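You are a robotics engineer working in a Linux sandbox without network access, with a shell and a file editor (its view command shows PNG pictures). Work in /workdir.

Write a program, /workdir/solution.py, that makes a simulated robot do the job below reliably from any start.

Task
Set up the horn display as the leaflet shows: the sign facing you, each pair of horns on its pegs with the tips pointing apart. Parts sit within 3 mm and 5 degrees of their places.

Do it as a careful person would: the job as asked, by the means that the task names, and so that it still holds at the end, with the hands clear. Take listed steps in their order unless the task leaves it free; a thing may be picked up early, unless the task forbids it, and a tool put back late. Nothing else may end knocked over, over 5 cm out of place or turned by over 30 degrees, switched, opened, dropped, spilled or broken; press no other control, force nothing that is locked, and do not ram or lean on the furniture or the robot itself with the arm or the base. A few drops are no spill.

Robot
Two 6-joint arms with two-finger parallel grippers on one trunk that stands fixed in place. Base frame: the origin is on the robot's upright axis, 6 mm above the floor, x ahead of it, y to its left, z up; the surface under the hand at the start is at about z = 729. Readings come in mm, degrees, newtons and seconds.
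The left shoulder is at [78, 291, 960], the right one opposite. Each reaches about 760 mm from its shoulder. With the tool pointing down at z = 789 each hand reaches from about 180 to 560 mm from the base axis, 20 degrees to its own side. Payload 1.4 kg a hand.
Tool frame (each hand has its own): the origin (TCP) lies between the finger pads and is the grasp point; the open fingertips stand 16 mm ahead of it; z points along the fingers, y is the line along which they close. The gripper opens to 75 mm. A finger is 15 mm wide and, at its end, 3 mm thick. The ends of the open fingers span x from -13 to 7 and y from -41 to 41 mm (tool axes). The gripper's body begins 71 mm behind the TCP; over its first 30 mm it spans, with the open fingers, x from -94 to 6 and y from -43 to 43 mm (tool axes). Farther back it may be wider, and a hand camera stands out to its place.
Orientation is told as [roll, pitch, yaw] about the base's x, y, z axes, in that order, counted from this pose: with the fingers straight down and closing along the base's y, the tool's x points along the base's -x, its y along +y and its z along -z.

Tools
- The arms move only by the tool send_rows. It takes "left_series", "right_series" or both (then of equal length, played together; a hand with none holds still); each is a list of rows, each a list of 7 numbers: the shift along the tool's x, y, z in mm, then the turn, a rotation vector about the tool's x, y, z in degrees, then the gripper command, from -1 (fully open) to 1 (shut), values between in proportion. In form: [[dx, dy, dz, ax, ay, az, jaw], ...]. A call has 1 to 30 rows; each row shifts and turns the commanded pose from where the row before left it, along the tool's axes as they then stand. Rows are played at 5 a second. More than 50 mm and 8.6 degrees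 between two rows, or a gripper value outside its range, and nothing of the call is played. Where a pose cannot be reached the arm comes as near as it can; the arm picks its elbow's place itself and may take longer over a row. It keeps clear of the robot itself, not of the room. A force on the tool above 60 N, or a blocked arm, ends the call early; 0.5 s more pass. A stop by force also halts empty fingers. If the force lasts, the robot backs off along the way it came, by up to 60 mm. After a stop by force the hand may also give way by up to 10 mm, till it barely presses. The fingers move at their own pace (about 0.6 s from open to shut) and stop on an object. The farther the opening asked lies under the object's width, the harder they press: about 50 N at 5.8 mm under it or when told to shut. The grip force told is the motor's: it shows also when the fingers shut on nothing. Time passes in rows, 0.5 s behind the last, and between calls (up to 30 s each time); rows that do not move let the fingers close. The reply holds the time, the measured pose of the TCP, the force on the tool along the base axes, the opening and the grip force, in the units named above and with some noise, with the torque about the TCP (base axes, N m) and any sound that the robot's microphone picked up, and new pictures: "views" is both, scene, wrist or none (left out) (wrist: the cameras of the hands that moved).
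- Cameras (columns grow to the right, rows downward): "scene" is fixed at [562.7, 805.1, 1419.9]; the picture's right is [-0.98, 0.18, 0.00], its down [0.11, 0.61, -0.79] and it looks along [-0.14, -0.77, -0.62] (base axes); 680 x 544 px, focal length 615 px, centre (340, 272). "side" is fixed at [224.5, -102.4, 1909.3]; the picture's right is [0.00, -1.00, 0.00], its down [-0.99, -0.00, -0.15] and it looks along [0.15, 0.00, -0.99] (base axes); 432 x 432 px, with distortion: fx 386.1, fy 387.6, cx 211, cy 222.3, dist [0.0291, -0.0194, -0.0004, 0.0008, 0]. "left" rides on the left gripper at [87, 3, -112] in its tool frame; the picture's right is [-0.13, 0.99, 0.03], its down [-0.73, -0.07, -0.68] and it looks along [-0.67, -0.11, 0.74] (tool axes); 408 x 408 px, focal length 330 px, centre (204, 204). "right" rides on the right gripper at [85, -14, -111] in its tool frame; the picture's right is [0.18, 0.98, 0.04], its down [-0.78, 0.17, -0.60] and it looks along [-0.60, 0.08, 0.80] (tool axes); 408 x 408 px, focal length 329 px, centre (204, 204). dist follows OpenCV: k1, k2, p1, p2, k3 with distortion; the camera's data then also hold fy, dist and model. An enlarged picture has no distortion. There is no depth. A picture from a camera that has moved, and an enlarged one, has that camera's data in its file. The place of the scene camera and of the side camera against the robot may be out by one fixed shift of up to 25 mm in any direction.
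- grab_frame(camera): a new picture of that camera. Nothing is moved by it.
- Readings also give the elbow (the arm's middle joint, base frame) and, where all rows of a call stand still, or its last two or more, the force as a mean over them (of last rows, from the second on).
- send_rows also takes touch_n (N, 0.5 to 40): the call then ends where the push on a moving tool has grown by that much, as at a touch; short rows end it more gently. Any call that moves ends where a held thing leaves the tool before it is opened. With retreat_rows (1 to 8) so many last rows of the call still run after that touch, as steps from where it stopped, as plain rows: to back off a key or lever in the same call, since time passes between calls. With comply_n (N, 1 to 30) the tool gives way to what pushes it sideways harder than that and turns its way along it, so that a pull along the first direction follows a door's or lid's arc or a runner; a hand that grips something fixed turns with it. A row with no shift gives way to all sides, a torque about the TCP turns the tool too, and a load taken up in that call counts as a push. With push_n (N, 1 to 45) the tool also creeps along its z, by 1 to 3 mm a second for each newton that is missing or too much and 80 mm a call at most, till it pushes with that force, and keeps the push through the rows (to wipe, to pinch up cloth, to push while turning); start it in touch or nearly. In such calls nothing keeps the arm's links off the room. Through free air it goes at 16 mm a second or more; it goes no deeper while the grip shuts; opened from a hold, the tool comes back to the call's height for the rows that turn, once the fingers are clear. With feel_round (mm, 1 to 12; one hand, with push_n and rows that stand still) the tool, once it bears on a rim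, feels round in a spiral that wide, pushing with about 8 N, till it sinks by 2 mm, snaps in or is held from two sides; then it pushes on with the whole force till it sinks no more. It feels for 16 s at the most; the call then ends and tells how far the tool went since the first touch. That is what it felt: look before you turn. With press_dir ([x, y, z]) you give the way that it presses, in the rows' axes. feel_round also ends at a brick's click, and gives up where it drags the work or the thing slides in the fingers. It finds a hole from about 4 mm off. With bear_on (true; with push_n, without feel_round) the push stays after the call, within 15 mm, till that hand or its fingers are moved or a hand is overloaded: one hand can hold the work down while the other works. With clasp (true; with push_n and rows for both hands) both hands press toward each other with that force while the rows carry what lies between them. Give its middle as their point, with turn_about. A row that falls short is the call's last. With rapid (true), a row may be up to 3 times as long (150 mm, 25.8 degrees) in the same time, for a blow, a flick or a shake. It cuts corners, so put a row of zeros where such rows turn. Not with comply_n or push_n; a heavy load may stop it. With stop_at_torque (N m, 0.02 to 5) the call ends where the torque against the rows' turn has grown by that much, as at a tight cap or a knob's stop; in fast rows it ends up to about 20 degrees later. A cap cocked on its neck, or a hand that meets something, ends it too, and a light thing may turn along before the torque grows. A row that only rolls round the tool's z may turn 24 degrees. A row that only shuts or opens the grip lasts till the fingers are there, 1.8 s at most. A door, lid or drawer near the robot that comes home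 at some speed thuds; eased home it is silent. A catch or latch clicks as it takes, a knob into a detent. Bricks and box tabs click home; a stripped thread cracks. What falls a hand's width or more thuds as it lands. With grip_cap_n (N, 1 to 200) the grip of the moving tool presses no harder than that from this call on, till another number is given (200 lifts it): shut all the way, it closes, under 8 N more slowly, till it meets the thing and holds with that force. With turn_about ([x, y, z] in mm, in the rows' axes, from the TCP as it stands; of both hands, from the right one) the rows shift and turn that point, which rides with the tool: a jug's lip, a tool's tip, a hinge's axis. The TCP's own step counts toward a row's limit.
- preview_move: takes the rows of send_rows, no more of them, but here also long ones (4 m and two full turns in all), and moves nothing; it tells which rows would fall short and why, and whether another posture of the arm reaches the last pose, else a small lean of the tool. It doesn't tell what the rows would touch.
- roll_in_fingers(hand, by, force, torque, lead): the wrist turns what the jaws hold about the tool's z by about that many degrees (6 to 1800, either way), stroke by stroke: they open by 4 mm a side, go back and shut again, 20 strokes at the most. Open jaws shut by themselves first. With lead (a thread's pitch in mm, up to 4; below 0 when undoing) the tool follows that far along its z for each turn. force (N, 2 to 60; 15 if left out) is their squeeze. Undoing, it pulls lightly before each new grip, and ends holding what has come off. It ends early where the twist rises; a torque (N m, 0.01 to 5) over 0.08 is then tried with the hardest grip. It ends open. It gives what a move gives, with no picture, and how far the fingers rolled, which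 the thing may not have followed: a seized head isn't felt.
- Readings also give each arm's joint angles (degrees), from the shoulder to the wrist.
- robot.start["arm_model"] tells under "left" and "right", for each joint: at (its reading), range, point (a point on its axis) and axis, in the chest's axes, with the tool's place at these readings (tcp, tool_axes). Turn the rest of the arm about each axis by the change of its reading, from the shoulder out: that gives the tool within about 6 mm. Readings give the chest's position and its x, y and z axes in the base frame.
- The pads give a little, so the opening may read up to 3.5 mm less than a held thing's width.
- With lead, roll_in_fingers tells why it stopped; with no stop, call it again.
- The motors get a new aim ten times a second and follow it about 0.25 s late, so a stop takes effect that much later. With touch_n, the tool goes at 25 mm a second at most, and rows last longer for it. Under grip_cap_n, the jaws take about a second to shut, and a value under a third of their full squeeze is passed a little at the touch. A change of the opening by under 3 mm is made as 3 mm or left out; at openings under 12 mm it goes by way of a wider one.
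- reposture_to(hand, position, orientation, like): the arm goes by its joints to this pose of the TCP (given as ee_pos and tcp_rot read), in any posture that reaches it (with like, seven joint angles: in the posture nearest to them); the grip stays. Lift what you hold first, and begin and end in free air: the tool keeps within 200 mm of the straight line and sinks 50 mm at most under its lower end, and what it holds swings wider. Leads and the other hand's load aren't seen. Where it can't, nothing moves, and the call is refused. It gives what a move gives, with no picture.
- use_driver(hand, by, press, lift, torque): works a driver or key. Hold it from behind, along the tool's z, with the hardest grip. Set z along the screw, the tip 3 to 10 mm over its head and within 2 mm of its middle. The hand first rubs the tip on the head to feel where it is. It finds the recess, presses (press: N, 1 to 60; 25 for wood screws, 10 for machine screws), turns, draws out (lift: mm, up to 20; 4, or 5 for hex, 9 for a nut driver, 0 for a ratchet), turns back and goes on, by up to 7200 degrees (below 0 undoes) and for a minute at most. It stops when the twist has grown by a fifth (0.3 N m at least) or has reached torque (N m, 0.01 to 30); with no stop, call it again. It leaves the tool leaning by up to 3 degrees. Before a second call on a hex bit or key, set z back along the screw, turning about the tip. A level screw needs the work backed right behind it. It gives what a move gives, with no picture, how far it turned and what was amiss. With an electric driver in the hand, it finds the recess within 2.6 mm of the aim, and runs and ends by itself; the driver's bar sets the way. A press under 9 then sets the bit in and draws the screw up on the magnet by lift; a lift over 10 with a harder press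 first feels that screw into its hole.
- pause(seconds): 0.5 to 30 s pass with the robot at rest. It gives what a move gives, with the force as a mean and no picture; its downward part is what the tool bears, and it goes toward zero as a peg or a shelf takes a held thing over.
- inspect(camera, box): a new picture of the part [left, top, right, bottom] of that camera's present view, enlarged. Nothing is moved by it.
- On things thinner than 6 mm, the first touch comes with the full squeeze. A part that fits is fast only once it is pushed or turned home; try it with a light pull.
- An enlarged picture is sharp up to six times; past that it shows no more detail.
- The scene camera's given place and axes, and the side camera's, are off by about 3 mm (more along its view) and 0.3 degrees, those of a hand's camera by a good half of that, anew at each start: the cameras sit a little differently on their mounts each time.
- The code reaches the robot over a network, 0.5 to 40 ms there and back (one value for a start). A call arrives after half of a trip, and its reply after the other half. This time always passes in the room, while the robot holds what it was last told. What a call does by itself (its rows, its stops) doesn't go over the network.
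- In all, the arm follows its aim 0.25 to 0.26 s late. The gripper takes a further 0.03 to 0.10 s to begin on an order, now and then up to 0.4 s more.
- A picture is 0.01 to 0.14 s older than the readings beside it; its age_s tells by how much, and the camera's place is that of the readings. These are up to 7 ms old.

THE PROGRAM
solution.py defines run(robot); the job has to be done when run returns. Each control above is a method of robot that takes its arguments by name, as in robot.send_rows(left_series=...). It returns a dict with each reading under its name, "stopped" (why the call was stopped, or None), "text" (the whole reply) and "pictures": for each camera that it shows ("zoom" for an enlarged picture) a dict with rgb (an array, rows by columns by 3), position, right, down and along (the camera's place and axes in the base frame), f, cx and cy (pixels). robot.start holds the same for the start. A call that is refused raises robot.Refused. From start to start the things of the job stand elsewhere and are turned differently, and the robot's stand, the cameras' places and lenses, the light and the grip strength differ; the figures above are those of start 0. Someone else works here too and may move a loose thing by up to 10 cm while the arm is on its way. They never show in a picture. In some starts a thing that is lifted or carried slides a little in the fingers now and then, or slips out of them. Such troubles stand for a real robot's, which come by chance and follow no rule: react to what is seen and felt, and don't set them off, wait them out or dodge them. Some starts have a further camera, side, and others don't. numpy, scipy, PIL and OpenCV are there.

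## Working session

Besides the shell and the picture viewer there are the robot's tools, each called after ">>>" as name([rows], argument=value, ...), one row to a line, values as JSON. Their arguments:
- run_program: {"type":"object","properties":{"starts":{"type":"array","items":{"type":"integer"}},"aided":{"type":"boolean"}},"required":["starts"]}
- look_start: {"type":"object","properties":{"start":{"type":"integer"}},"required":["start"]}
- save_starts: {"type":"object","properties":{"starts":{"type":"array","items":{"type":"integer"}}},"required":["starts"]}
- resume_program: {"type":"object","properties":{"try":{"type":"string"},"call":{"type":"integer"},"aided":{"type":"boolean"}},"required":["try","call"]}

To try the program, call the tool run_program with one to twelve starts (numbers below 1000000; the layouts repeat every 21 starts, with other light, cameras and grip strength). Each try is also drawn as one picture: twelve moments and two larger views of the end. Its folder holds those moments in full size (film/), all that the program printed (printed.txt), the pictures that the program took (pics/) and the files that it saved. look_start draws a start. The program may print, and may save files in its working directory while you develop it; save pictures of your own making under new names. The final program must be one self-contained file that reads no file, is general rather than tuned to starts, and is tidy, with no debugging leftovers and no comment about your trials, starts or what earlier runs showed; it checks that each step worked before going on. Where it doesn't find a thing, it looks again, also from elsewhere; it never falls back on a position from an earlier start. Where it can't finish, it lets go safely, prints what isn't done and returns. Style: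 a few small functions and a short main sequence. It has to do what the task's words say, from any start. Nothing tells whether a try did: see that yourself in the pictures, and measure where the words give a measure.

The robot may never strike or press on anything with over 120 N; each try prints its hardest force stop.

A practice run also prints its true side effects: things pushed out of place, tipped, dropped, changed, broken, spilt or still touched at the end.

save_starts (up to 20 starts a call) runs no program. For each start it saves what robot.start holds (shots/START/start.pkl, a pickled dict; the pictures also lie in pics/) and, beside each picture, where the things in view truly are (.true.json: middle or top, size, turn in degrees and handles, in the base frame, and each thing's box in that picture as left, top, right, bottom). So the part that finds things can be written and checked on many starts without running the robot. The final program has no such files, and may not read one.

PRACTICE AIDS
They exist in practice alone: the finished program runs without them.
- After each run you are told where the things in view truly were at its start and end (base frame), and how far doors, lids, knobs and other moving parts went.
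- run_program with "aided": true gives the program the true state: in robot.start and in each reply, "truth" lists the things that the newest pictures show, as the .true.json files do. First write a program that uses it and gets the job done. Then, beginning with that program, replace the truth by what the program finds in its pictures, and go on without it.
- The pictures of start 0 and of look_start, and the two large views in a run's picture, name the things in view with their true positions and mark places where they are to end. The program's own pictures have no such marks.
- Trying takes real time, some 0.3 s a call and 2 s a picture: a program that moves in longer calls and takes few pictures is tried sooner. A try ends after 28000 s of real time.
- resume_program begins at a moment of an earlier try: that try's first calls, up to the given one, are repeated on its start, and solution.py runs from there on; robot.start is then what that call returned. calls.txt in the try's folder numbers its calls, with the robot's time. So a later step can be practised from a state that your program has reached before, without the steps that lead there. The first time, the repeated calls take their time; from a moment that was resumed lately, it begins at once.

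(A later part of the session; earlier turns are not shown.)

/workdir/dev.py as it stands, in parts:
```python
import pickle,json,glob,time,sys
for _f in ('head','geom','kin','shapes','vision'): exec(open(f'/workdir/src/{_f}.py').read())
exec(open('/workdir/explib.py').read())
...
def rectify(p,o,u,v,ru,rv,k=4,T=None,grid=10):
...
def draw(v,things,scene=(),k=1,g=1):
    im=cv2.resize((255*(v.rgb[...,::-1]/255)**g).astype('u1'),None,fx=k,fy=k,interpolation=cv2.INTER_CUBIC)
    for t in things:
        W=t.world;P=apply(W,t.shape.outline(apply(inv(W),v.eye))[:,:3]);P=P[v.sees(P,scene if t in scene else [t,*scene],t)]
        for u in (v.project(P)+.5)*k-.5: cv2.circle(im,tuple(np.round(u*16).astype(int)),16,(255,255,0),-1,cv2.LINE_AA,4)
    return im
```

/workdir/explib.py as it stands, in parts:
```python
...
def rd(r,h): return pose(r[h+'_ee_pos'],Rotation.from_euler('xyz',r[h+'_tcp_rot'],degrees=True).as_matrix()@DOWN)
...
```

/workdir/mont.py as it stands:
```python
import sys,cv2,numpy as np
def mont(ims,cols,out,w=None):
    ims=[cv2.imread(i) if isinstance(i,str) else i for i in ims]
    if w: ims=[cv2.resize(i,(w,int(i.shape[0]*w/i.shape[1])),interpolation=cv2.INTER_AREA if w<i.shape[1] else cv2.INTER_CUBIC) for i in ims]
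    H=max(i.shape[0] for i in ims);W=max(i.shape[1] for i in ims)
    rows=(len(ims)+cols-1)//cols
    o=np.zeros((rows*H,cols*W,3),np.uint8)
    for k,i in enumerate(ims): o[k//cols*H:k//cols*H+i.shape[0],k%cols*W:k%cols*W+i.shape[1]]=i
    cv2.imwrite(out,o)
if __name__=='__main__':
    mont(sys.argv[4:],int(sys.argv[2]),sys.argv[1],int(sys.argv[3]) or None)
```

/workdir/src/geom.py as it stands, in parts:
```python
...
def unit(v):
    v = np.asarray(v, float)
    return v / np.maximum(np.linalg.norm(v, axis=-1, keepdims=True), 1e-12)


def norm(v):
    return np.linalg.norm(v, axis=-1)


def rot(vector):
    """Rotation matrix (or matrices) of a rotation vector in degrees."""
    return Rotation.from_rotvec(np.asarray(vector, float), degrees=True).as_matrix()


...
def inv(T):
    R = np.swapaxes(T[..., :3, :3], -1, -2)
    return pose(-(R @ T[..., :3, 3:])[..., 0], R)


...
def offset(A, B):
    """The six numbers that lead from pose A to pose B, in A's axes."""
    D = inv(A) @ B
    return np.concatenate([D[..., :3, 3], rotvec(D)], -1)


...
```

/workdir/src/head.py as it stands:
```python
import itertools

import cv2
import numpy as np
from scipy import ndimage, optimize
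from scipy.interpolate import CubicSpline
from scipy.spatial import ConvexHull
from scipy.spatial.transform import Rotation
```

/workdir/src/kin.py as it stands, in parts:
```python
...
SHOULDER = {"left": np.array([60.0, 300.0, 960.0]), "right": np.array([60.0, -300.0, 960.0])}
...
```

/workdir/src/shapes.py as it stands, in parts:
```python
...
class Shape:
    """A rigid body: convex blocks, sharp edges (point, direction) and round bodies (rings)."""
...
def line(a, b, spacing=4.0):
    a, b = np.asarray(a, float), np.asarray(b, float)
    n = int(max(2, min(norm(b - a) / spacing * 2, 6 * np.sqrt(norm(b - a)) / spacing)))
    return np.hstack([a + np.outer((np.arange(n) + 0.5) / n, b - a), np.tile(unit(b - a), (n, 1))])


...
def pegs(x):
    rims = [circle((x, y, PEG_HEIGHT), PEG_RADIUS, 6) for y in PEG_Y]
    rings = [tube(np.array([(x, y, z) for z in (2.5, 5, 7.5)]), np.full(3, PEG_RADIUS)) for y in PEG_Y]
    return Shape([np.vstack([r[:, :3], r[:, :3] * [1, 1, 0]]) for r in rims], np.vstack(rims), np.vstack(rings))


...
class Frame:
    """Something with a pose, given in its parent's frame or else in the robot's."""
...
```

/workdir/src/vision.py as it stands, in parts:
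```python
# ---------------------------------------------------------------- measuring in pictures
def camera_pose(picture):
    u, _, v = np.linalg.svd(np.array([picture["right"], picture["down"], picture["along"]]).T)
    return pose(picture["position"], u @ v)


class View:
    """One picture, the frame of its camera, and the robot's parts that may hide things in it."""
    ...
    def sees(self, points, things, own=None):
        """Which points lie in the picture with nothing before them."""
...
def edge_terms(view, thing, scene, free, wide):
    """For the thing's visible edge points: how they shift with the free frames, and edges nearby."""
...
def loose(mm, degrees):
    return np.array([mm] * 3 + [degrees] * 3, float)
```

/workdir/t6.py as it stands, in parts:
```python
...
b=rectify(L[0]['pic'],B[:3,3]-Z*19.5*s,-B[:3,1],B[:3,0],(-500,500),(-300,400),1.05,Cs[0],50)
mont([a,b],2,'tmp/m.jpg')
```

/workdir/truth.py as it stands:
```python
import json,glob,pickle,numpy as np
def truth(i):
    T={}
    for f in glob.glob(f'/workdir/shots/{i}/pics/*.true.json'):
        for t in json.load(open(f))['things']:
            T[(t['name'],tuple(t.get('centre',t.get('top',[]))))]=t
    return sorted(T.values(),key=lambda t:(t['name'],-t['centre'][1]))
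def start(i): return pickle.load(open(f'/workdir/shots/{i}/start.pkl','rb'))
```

```bash
cd /workdir
cat > src/hand.py <<'E'
# ---------------------------------------------------------------- the robot's own body
# Levels of a finger along the tool's z: its back edge (x), its inner and its outer face (y).
FINGER = np.array([(16, -6, 0, 2.8), (0, -19, 0.6, 5.6), (-15, -33, 1.3, 10.3), (-34, -51, 2.3, 18),
                   (-44, -68, 2.8, 22), (-54, -94, 3.3, 26), (-72, -94, 3.5, 27)], float)
FINGER_FRONT, FULL_OPEN = 6.5, 75.0


@functools.lru_cache(maxsize=None)
def hand_shape(opening):
    blocks, edges = [box((-94, 9), (-46, 46), (-92, -62)), box((-74, -14), (-28, 28), (-200, -90))], []
    for side in (-1, 1):
        levels = [box((back, FINGER_FRONT), side * (opening / 2 + np.array(faces)), [z]) for z, back, *faces in FINGER]
        blocks += [np.vstack(pair) for pair in zip(levels, levels[1:])]
        edges += [line(a[i], b[i], 2) for a, b in zip(levels[:3], levels[1:]) for i in (0, 3)]
        edges += [line(*levels[0][pair], 2) for pair in ([0, 2], [2, 3])]
    return Shape(blocks, np.vstack(edges), rough=0.3)

E
sed -i "s/'vision')/'vision','hand')/" dev.py; sed -i 's/^import itertools/import functools\nimport itertools/' src/head.py
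cat > t8.py <<'E'
import dev
from dev import *
np.set_printoptions(precision=2,suppress=True,linewidth=220)
I=[]
for i in range(24):
    d=start(i)
    for h in SHOULDER: I.append((d['pictures'][h],inv(rd(d,h))@camera_pose(d['pictures'][h])))
print(np.array([m[:3,3] for _,m in I]).min(0),np.array([m[:3,3] for _,m in I]).max(0),np.array([m[:3,2] for _,m in I]).min(0),np.array([m[:3,2] for _,m in I]).max(0),sorted({round(p['f']) for p,_ in I})[::4])
idx=[(0,0)]+[(r,c) for r in range(4) for c in (1,3)]
for it in range(4):
    hand_shape.cache_clear();f=Frame(np.eye(4),hand_shape(75));P=f.shape.edges[:,:3];dP=[]
    for rc in idx:
        FINGER[rc]+=1e-4;hand_shape.cache_clear();dP.append((hand_shape(75).edges[:,:3]-P)/1e-4);FINGER[rc]-=1e-4
    H=np.eye(len(idx))*3;g=np.zeros(len(idx));O=[];ims=[]
    for p,M in I:
        c=Frame(M);v=View(p,c);r=fit([v],[f],{c:np.array([2,2,3,.2,.2,.2])},(),20);o=offset(M,c.T);O.append(np.r_[o,r[0,0]]);ims.append(draw(v,[f],k=2,g=.6)[250:650,100:760])
        seen=v.sees(P,[f],f)&(norm(np.cross(unit(P-v.eye),f.shape.edges[:,3:]))>.2);J,pl,st,no=edge_terms(v,f,[f],{f:loose(1,0),c:loose(1,0)},1);k=norm(J[:,:3]);m=st*np.exp(-.5*(pl/(k[:,None]*1.2))**2);b=m.argmax(1);i=np.arange(len(b));w=m[i,b]
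        A=np.array([(a[seen]*J[:,:3]).sum(1)/k for a in dP]).T*w[:,None];B=J[:,6:9]/k[:,None]*w[:,None];y=pl[i,b]/k*w+B@o[:3]
        N=np.eye(len(y))-B@np.linalg.solve(B.T@B+np.eye(3),B.T);H+=A.T@N@A;g+=A.T@N@y
    O=np.array(O);print(O.mean(0),O.std(0),O[:,6].min())
    for rc,d in zip(idx,np.linalg.solve(H,g)): FINGER[rc]+=d
print(FINGER[:4]);mont(ims[:6],3,'tmp/m.jpg')
ims=[]
for i in (7,10,15,8,13,3):
    d=start(i);sg=[t for t in truth(i) if 'sign' in t['name']][0];R=rot(Z*(sg['yaw']-90));o=sg['centre']+R@[120,0,-46]
    ims.append(rectify(d['pictures']['side'],o,-R[:,1],R[:,0],(-900,900),(-700,500),.37,None,100))
mont(ims,3,'tmp/a.png');cv2.imwrite('tmp/m.jpg',np.vstack([cv2.imread('tmp/m.jpg')[:400],cv2.imread('tmp/a.png')[:,:1980]]))
E
python3 t8.py
```

```text
[  75.8   -14.28 -113.5 ] [  88.69   13.2  -106.44] [-0.68 -0.12  0.73] [-0.53  0.1   0.84] [323, 328, 332, 339, 344, 358, 367, 380, 392, 402]
[ 0.19 -1.56  1.88 -0.08  0.    0.    0.87] [1.03 1.1  1.97 0.04 0.04 0.08 0.03] 0.7903877843390493
[ 0.15  0.02  0.48 -0.04  0.01  0.    0.94] [1.03 1.11 1.96 0.04 0.04 0.08 0.03] 0.8414521624498508
[ 0.14  0.32  0.19 -0.01  0.01  0.    0.95] [1.04 1.11 1.96 0.04 0.03 0.08 0.03] 0.8584909334958318
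[ 0.14  0.36  0.15 -0.01  0.01  0.    0.95] [1.04 1.11 1.96 0.04 0.03 0.08 0.03] 0.8582160453570177
[[ 13.7   -4.19   0.     2.92]
 [  0.   -19.18   0.6    5.26]
 [-15.   -31.63   1.3    8.33]
 [-34.   -48.15   2.3   16.66]]
```

View /workdir/tmp/m.jpg

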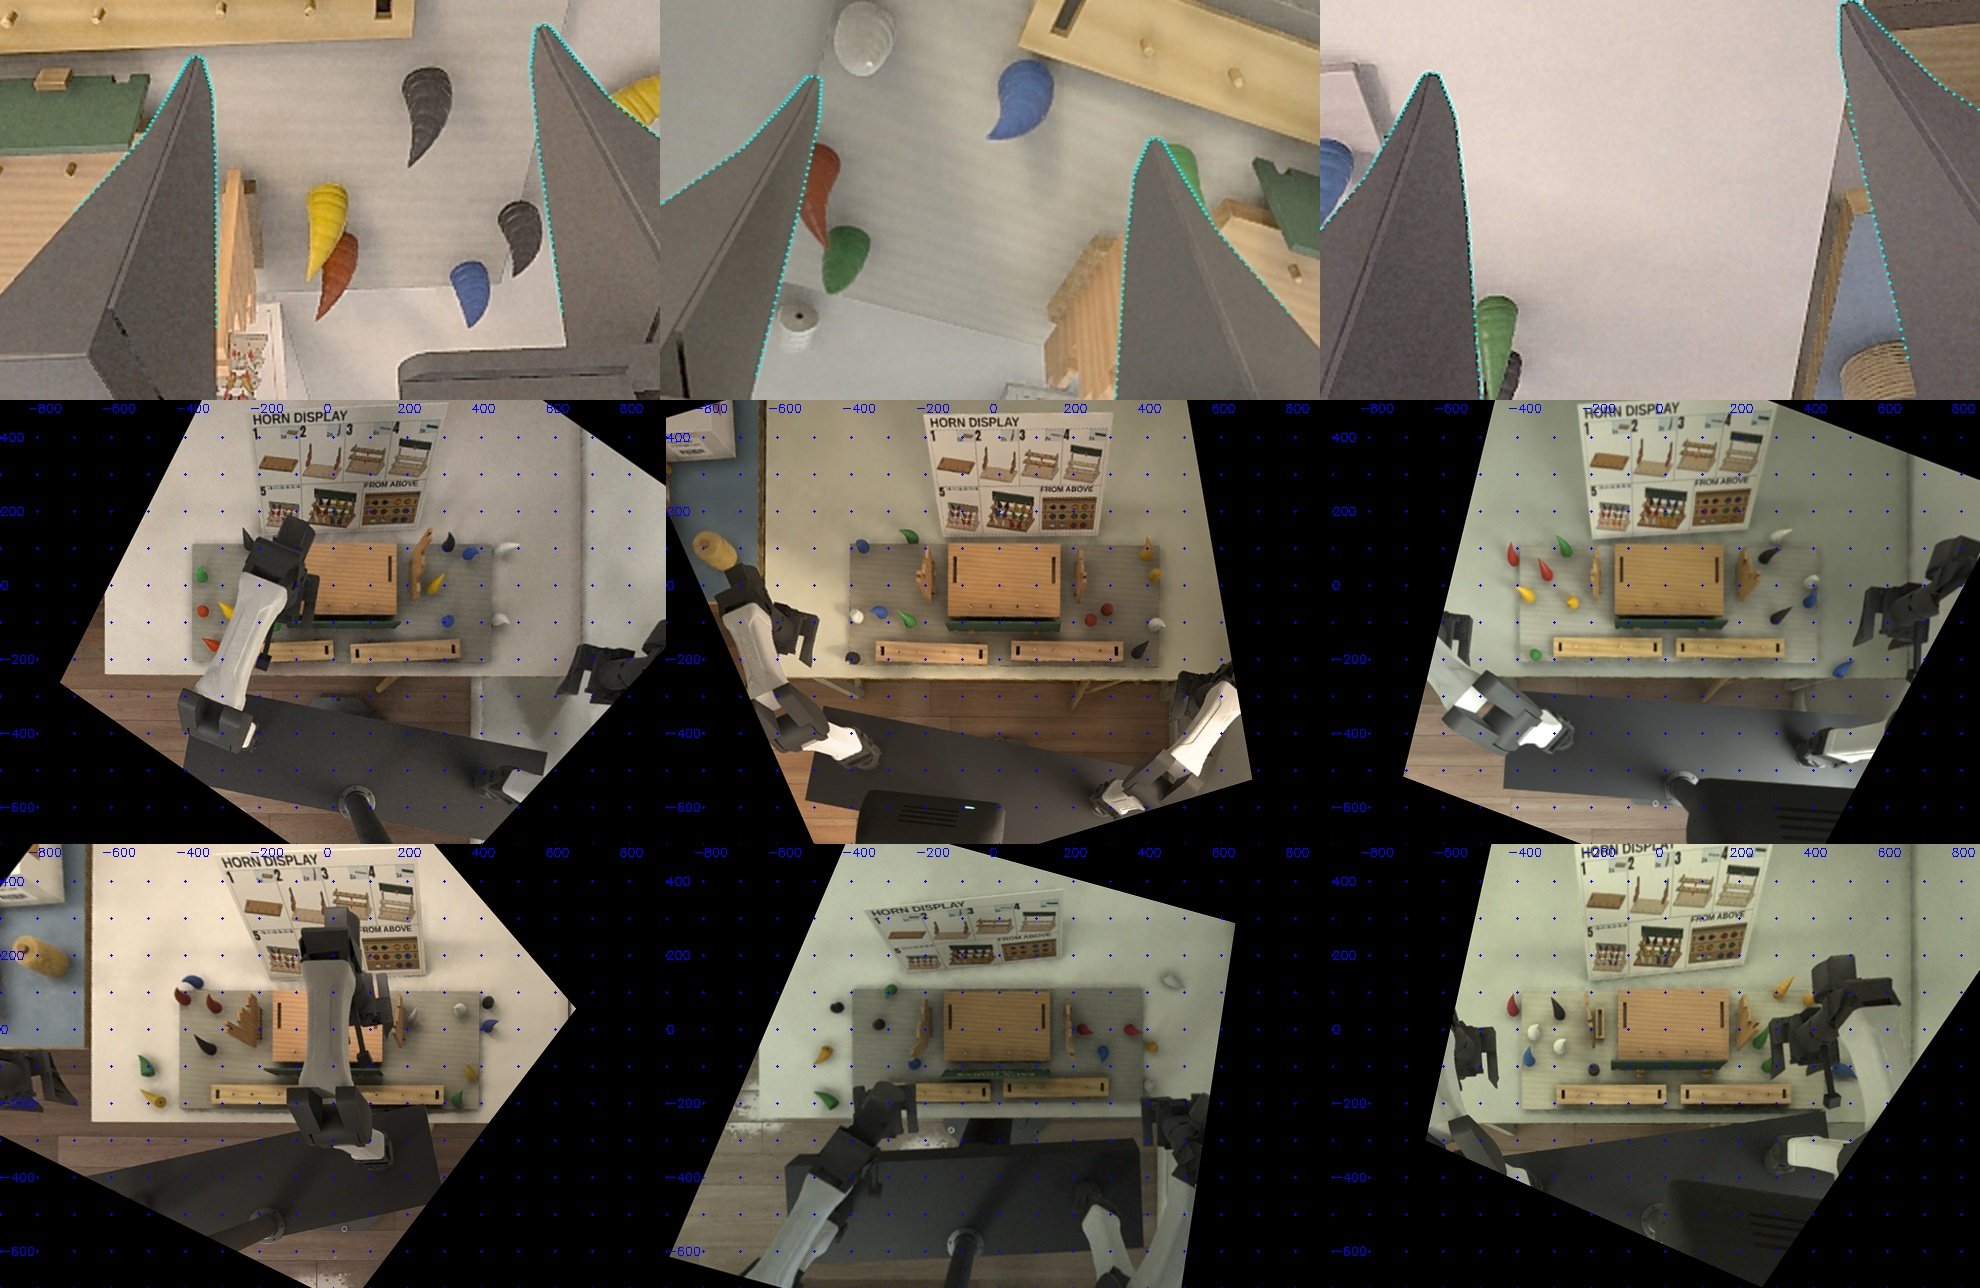

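```bash
cd /workdir && ls -la && wc -l src/*.py && cat src/head.py src/geom.py src/kin.py
```

```text
total 112
drwxr-xr-x  8 agent agent 4096 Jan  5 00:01 .
drwxr-xr-x 22 root  root  4096 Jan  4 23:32 ..
-rw-r--r--  1 agent agent 1628 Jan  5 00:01 dev.py
-rw-r--r--  1 agent agent 1367 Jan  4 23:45 exp1.py
-rw-r--r--  1 agent agent 1393 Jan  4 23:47 exp2.py
-rw-r--r--  1 agent agent 2245 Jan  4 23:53 exp3.py
-rw-r--r--  1 agent agent 1864 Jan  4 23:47 explib.py
-rw-r--r--  1 agent agent  628 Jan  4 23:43 mont.py
drwxr-xr-x  2 agent agent 4096 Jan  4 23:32 pics
drwxr-xr-x 10 agent agent 4096 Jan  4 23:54 runs
drwxr-xr-x 26 agent agent 4096 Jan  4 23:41 shots
-rw-r--r--  1 agent agent 8405 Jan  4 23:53 solution.py
drwxr-xr-x  2 agent agent 4096 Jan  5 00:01 src
drwxr-xr-x  3 agent agent 4096 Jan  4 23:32 start0
-rw-r--r--  1 agent agent 2234 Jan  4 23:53 t1.py
-rw-r--r--  1 agent agent 1203 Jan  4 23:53 t2.py
-rw-r--r--  1 agent agent 4708 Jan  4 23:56 t3.py
-rw-r--r--  1 agent agent 1707 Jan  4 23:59 t4.py
-rw-r--r--  1 agent agent 1085 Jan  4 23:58 t5.py
-rw-r--r--  1 agent agent 1241 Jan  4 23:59 t6.py
-rw-r--r--  1 agent agent 1408 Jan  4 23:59 t7.py
-rw-r--r--  1 agent agent 1980 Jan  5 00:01 t8.py
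drwxr-xr-x  2 agent agent 4096 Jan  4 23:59 tmp
-rw-r--r--  1 agent agent  386 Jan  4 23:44 truth.py
   67 src/geom.py
   17 src/hand.py
   10 src/head.py
   50 src/kin.py
  189 src/shapes.py
  133 src/vision.py
  466 total
import functools
import itertools

import cv2
import numpy as np
from scipy import ndimage, optimize
from scipy.interpolate import CubicSpline
from scipy.spatial import ConvexHull
from scipy.spatial.transform import Rotation

# ---------------------------------------------------------------- geometry
X, Y, Z = np.eye(3)
DOWN = np.diag([-1.0, 1.0, -1.0])


def unit(v):
    v = np.asarray(v, float)
    return v / np.maximum(np.linalg.norm(v, axis=-1, keepdims=True), 1e-12)


def norm(v):
    return np.linalg.norm(v, axis=-1)


def rot(vector):
    """Rotation matrix (or matrices) of a rotation vector in degrees."""
    return Rotation.from_rotvec(np.asarray(vector, float), degrees=True).as_matrix()


def rotvec(R):
    return Rotation.from_matrix(R[..., :3, :3]).as_rotvec(degrees=True)


def pose(p=(0, 0, 0), R=np.eye(3)):
    p, R = np.asarray(p, float), np.asarray(R, float)
    T = np.zeros(np.broadcast_shapes(p.shape[:-1], R.shape[:-2]) + (4, 4))
    T[..., :3, :3], T[..., :3, 3], T[..., 3, 3] = R, p, 1
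    return T


def turn(vector):
    return pose(R=rot(vector))


def inv(T):
    R = np.swapaxes(T[..., :3, :3], -1, -2)
    return pose(-(R @ T[..., :3, 3:])[..., 0], R)


def apply(T, points):
    """Points (n, 3) carried by one pose or by each of many."""
    return np.asarray(points, float) @ np.swapaxes(T[..., :3, :3], -1, -2) + (
        T[:3, 3] if T.ndim == 2 else T[..., None, :3, 3])


def step(v):
    """The pose of a shift (mm) and a turn (degrees) given as six numbers."""
    return pose(v[..., :3], rot(v[..., 3:]))


def offset(A, B):
    """The six numbers that lead from pose A to pose B, in A's axes."""
    D = inv(A) @ B
    return np.concatenate([D[..., :3, 3], rotvec(D)], -1)


def between(A, B, t):
    return A @ step(np.multiply.outer(t, offset(A, B)))


def heading(T):
    return np.degrees(np.arctan2(T[..., 1, 0], T[..., 0, 0]))


def wrap(angle):
    return (angle + 180) % 360 - 180

# ---------------------------------------------------------------- kinematics
SHOULDER = {"left": np.array([60.0, 300.0, 960.0]), "right": np.array([60.0, -300.0, 960.0])}
LINKS = np.array([[0, 0, 0], [20, 0, 0], [0, 0, 264], [245, 0, 60], [0, 0, -74], [0, 0, 0.0]])
FLANGE = pose([-44, 0, -166.3], DOWN)
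AXES = (2, 1, 1, 1, 0, 2)
LOW = np.array([-148, -88, -76, -178, -88, -118.0])
HIGH = np.array([148, 118, 85, -2, 88, 118.0])


def joints_of(hand, reading):
    """Joint readings as turns about AXES, zero with the forearm level and the tool down."""
    q, sign = reading[hand + "_joint angles"], 1 if hand == "left" else -1
    return np.array([-sign * q[0], q[1], q[3] - 90, q[4] - 90, sign * (q[5] - 90), sign * q[6]])


def frames(hand, q):
    """The frames of the six links and of the tool, for one or many postures."""
    q = np.radians(q)
    T, out = pose(SHOULDER[hand]), []
    for j, axis in enumerate(AXES):
        a, b = (axis + 1) % 3, (axis + 2) % 3
        J = np.broadcast_to(pose(LINKS[j]), q.shape[:-1] + (4, 4)).copy()
        J[..., a, a] = J[..., b, b] = np.cos(q[..., j])
        J[..., b, a] = np.sin(q[..., j])
        J[..., a, b] = -J[..., b, a]
        T = T @ J
        out.append(T)
    return out + [T @ FLANGE]


def solve_arm(hand, T):
    """Joint angles for tool poses, and the room (degrees) left to the nearest limit."""
    F = T @ inv(FLANGE)
    w = F[..., :3, 3] - SHOULDER[hand]
    q1 = np.arctan2(w[..., 1], w[..., 0])
    out = np.stack([np.cos(q1), np.sin(q1), 0 * q1], -1)
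    across = np.stack([-np.sin(q1), np.cos(q1), 0 * q1], -1)
    up = F[..., :3, 2]
    side = np.einsum("...i,...ij->...j", across, F[..., :3, :3])
    pitch = np.arctan2((up * out).sum(-1), up[..., 2])
    q5, q6 = -np.arcsin(np.clip(side[..., 2], -1, 1)), np.arctan2(side[..., 0], side[..., 1])
    r = np.hypot(w[..., 0], w[..., 1]) - LINKS[1, 0] - LINKS[4, 2] * np.sin(pitch)
    h = w[..., 2] - LINKS[4, 2] * np.cos(pitch)
    upper, fore, d = norm(LINKS[2]), norm(LINKS[3]), np.hypot(r, h)
    bend = np.arccos(np.clip((d * d - upper ** 2 - fore ** 2) / (2 * upper * fore), -1, 1))
    q2 = np.arctan2(r, h) - np.arctan2(fore * np.sin(bend), upper + fore * np.cos(bend))
    q3 = bend - np.arctan2(LINKS[3, 0], LINKS[3, 2])
    q = np.degrees(np.stack([q1, q2, q3, pitch - q2 - q3, q5, q6], -1))
    return q, np.minimum(np.minimum(q - LOW, HIGH - q).min(-1), upper + fore - d)
```

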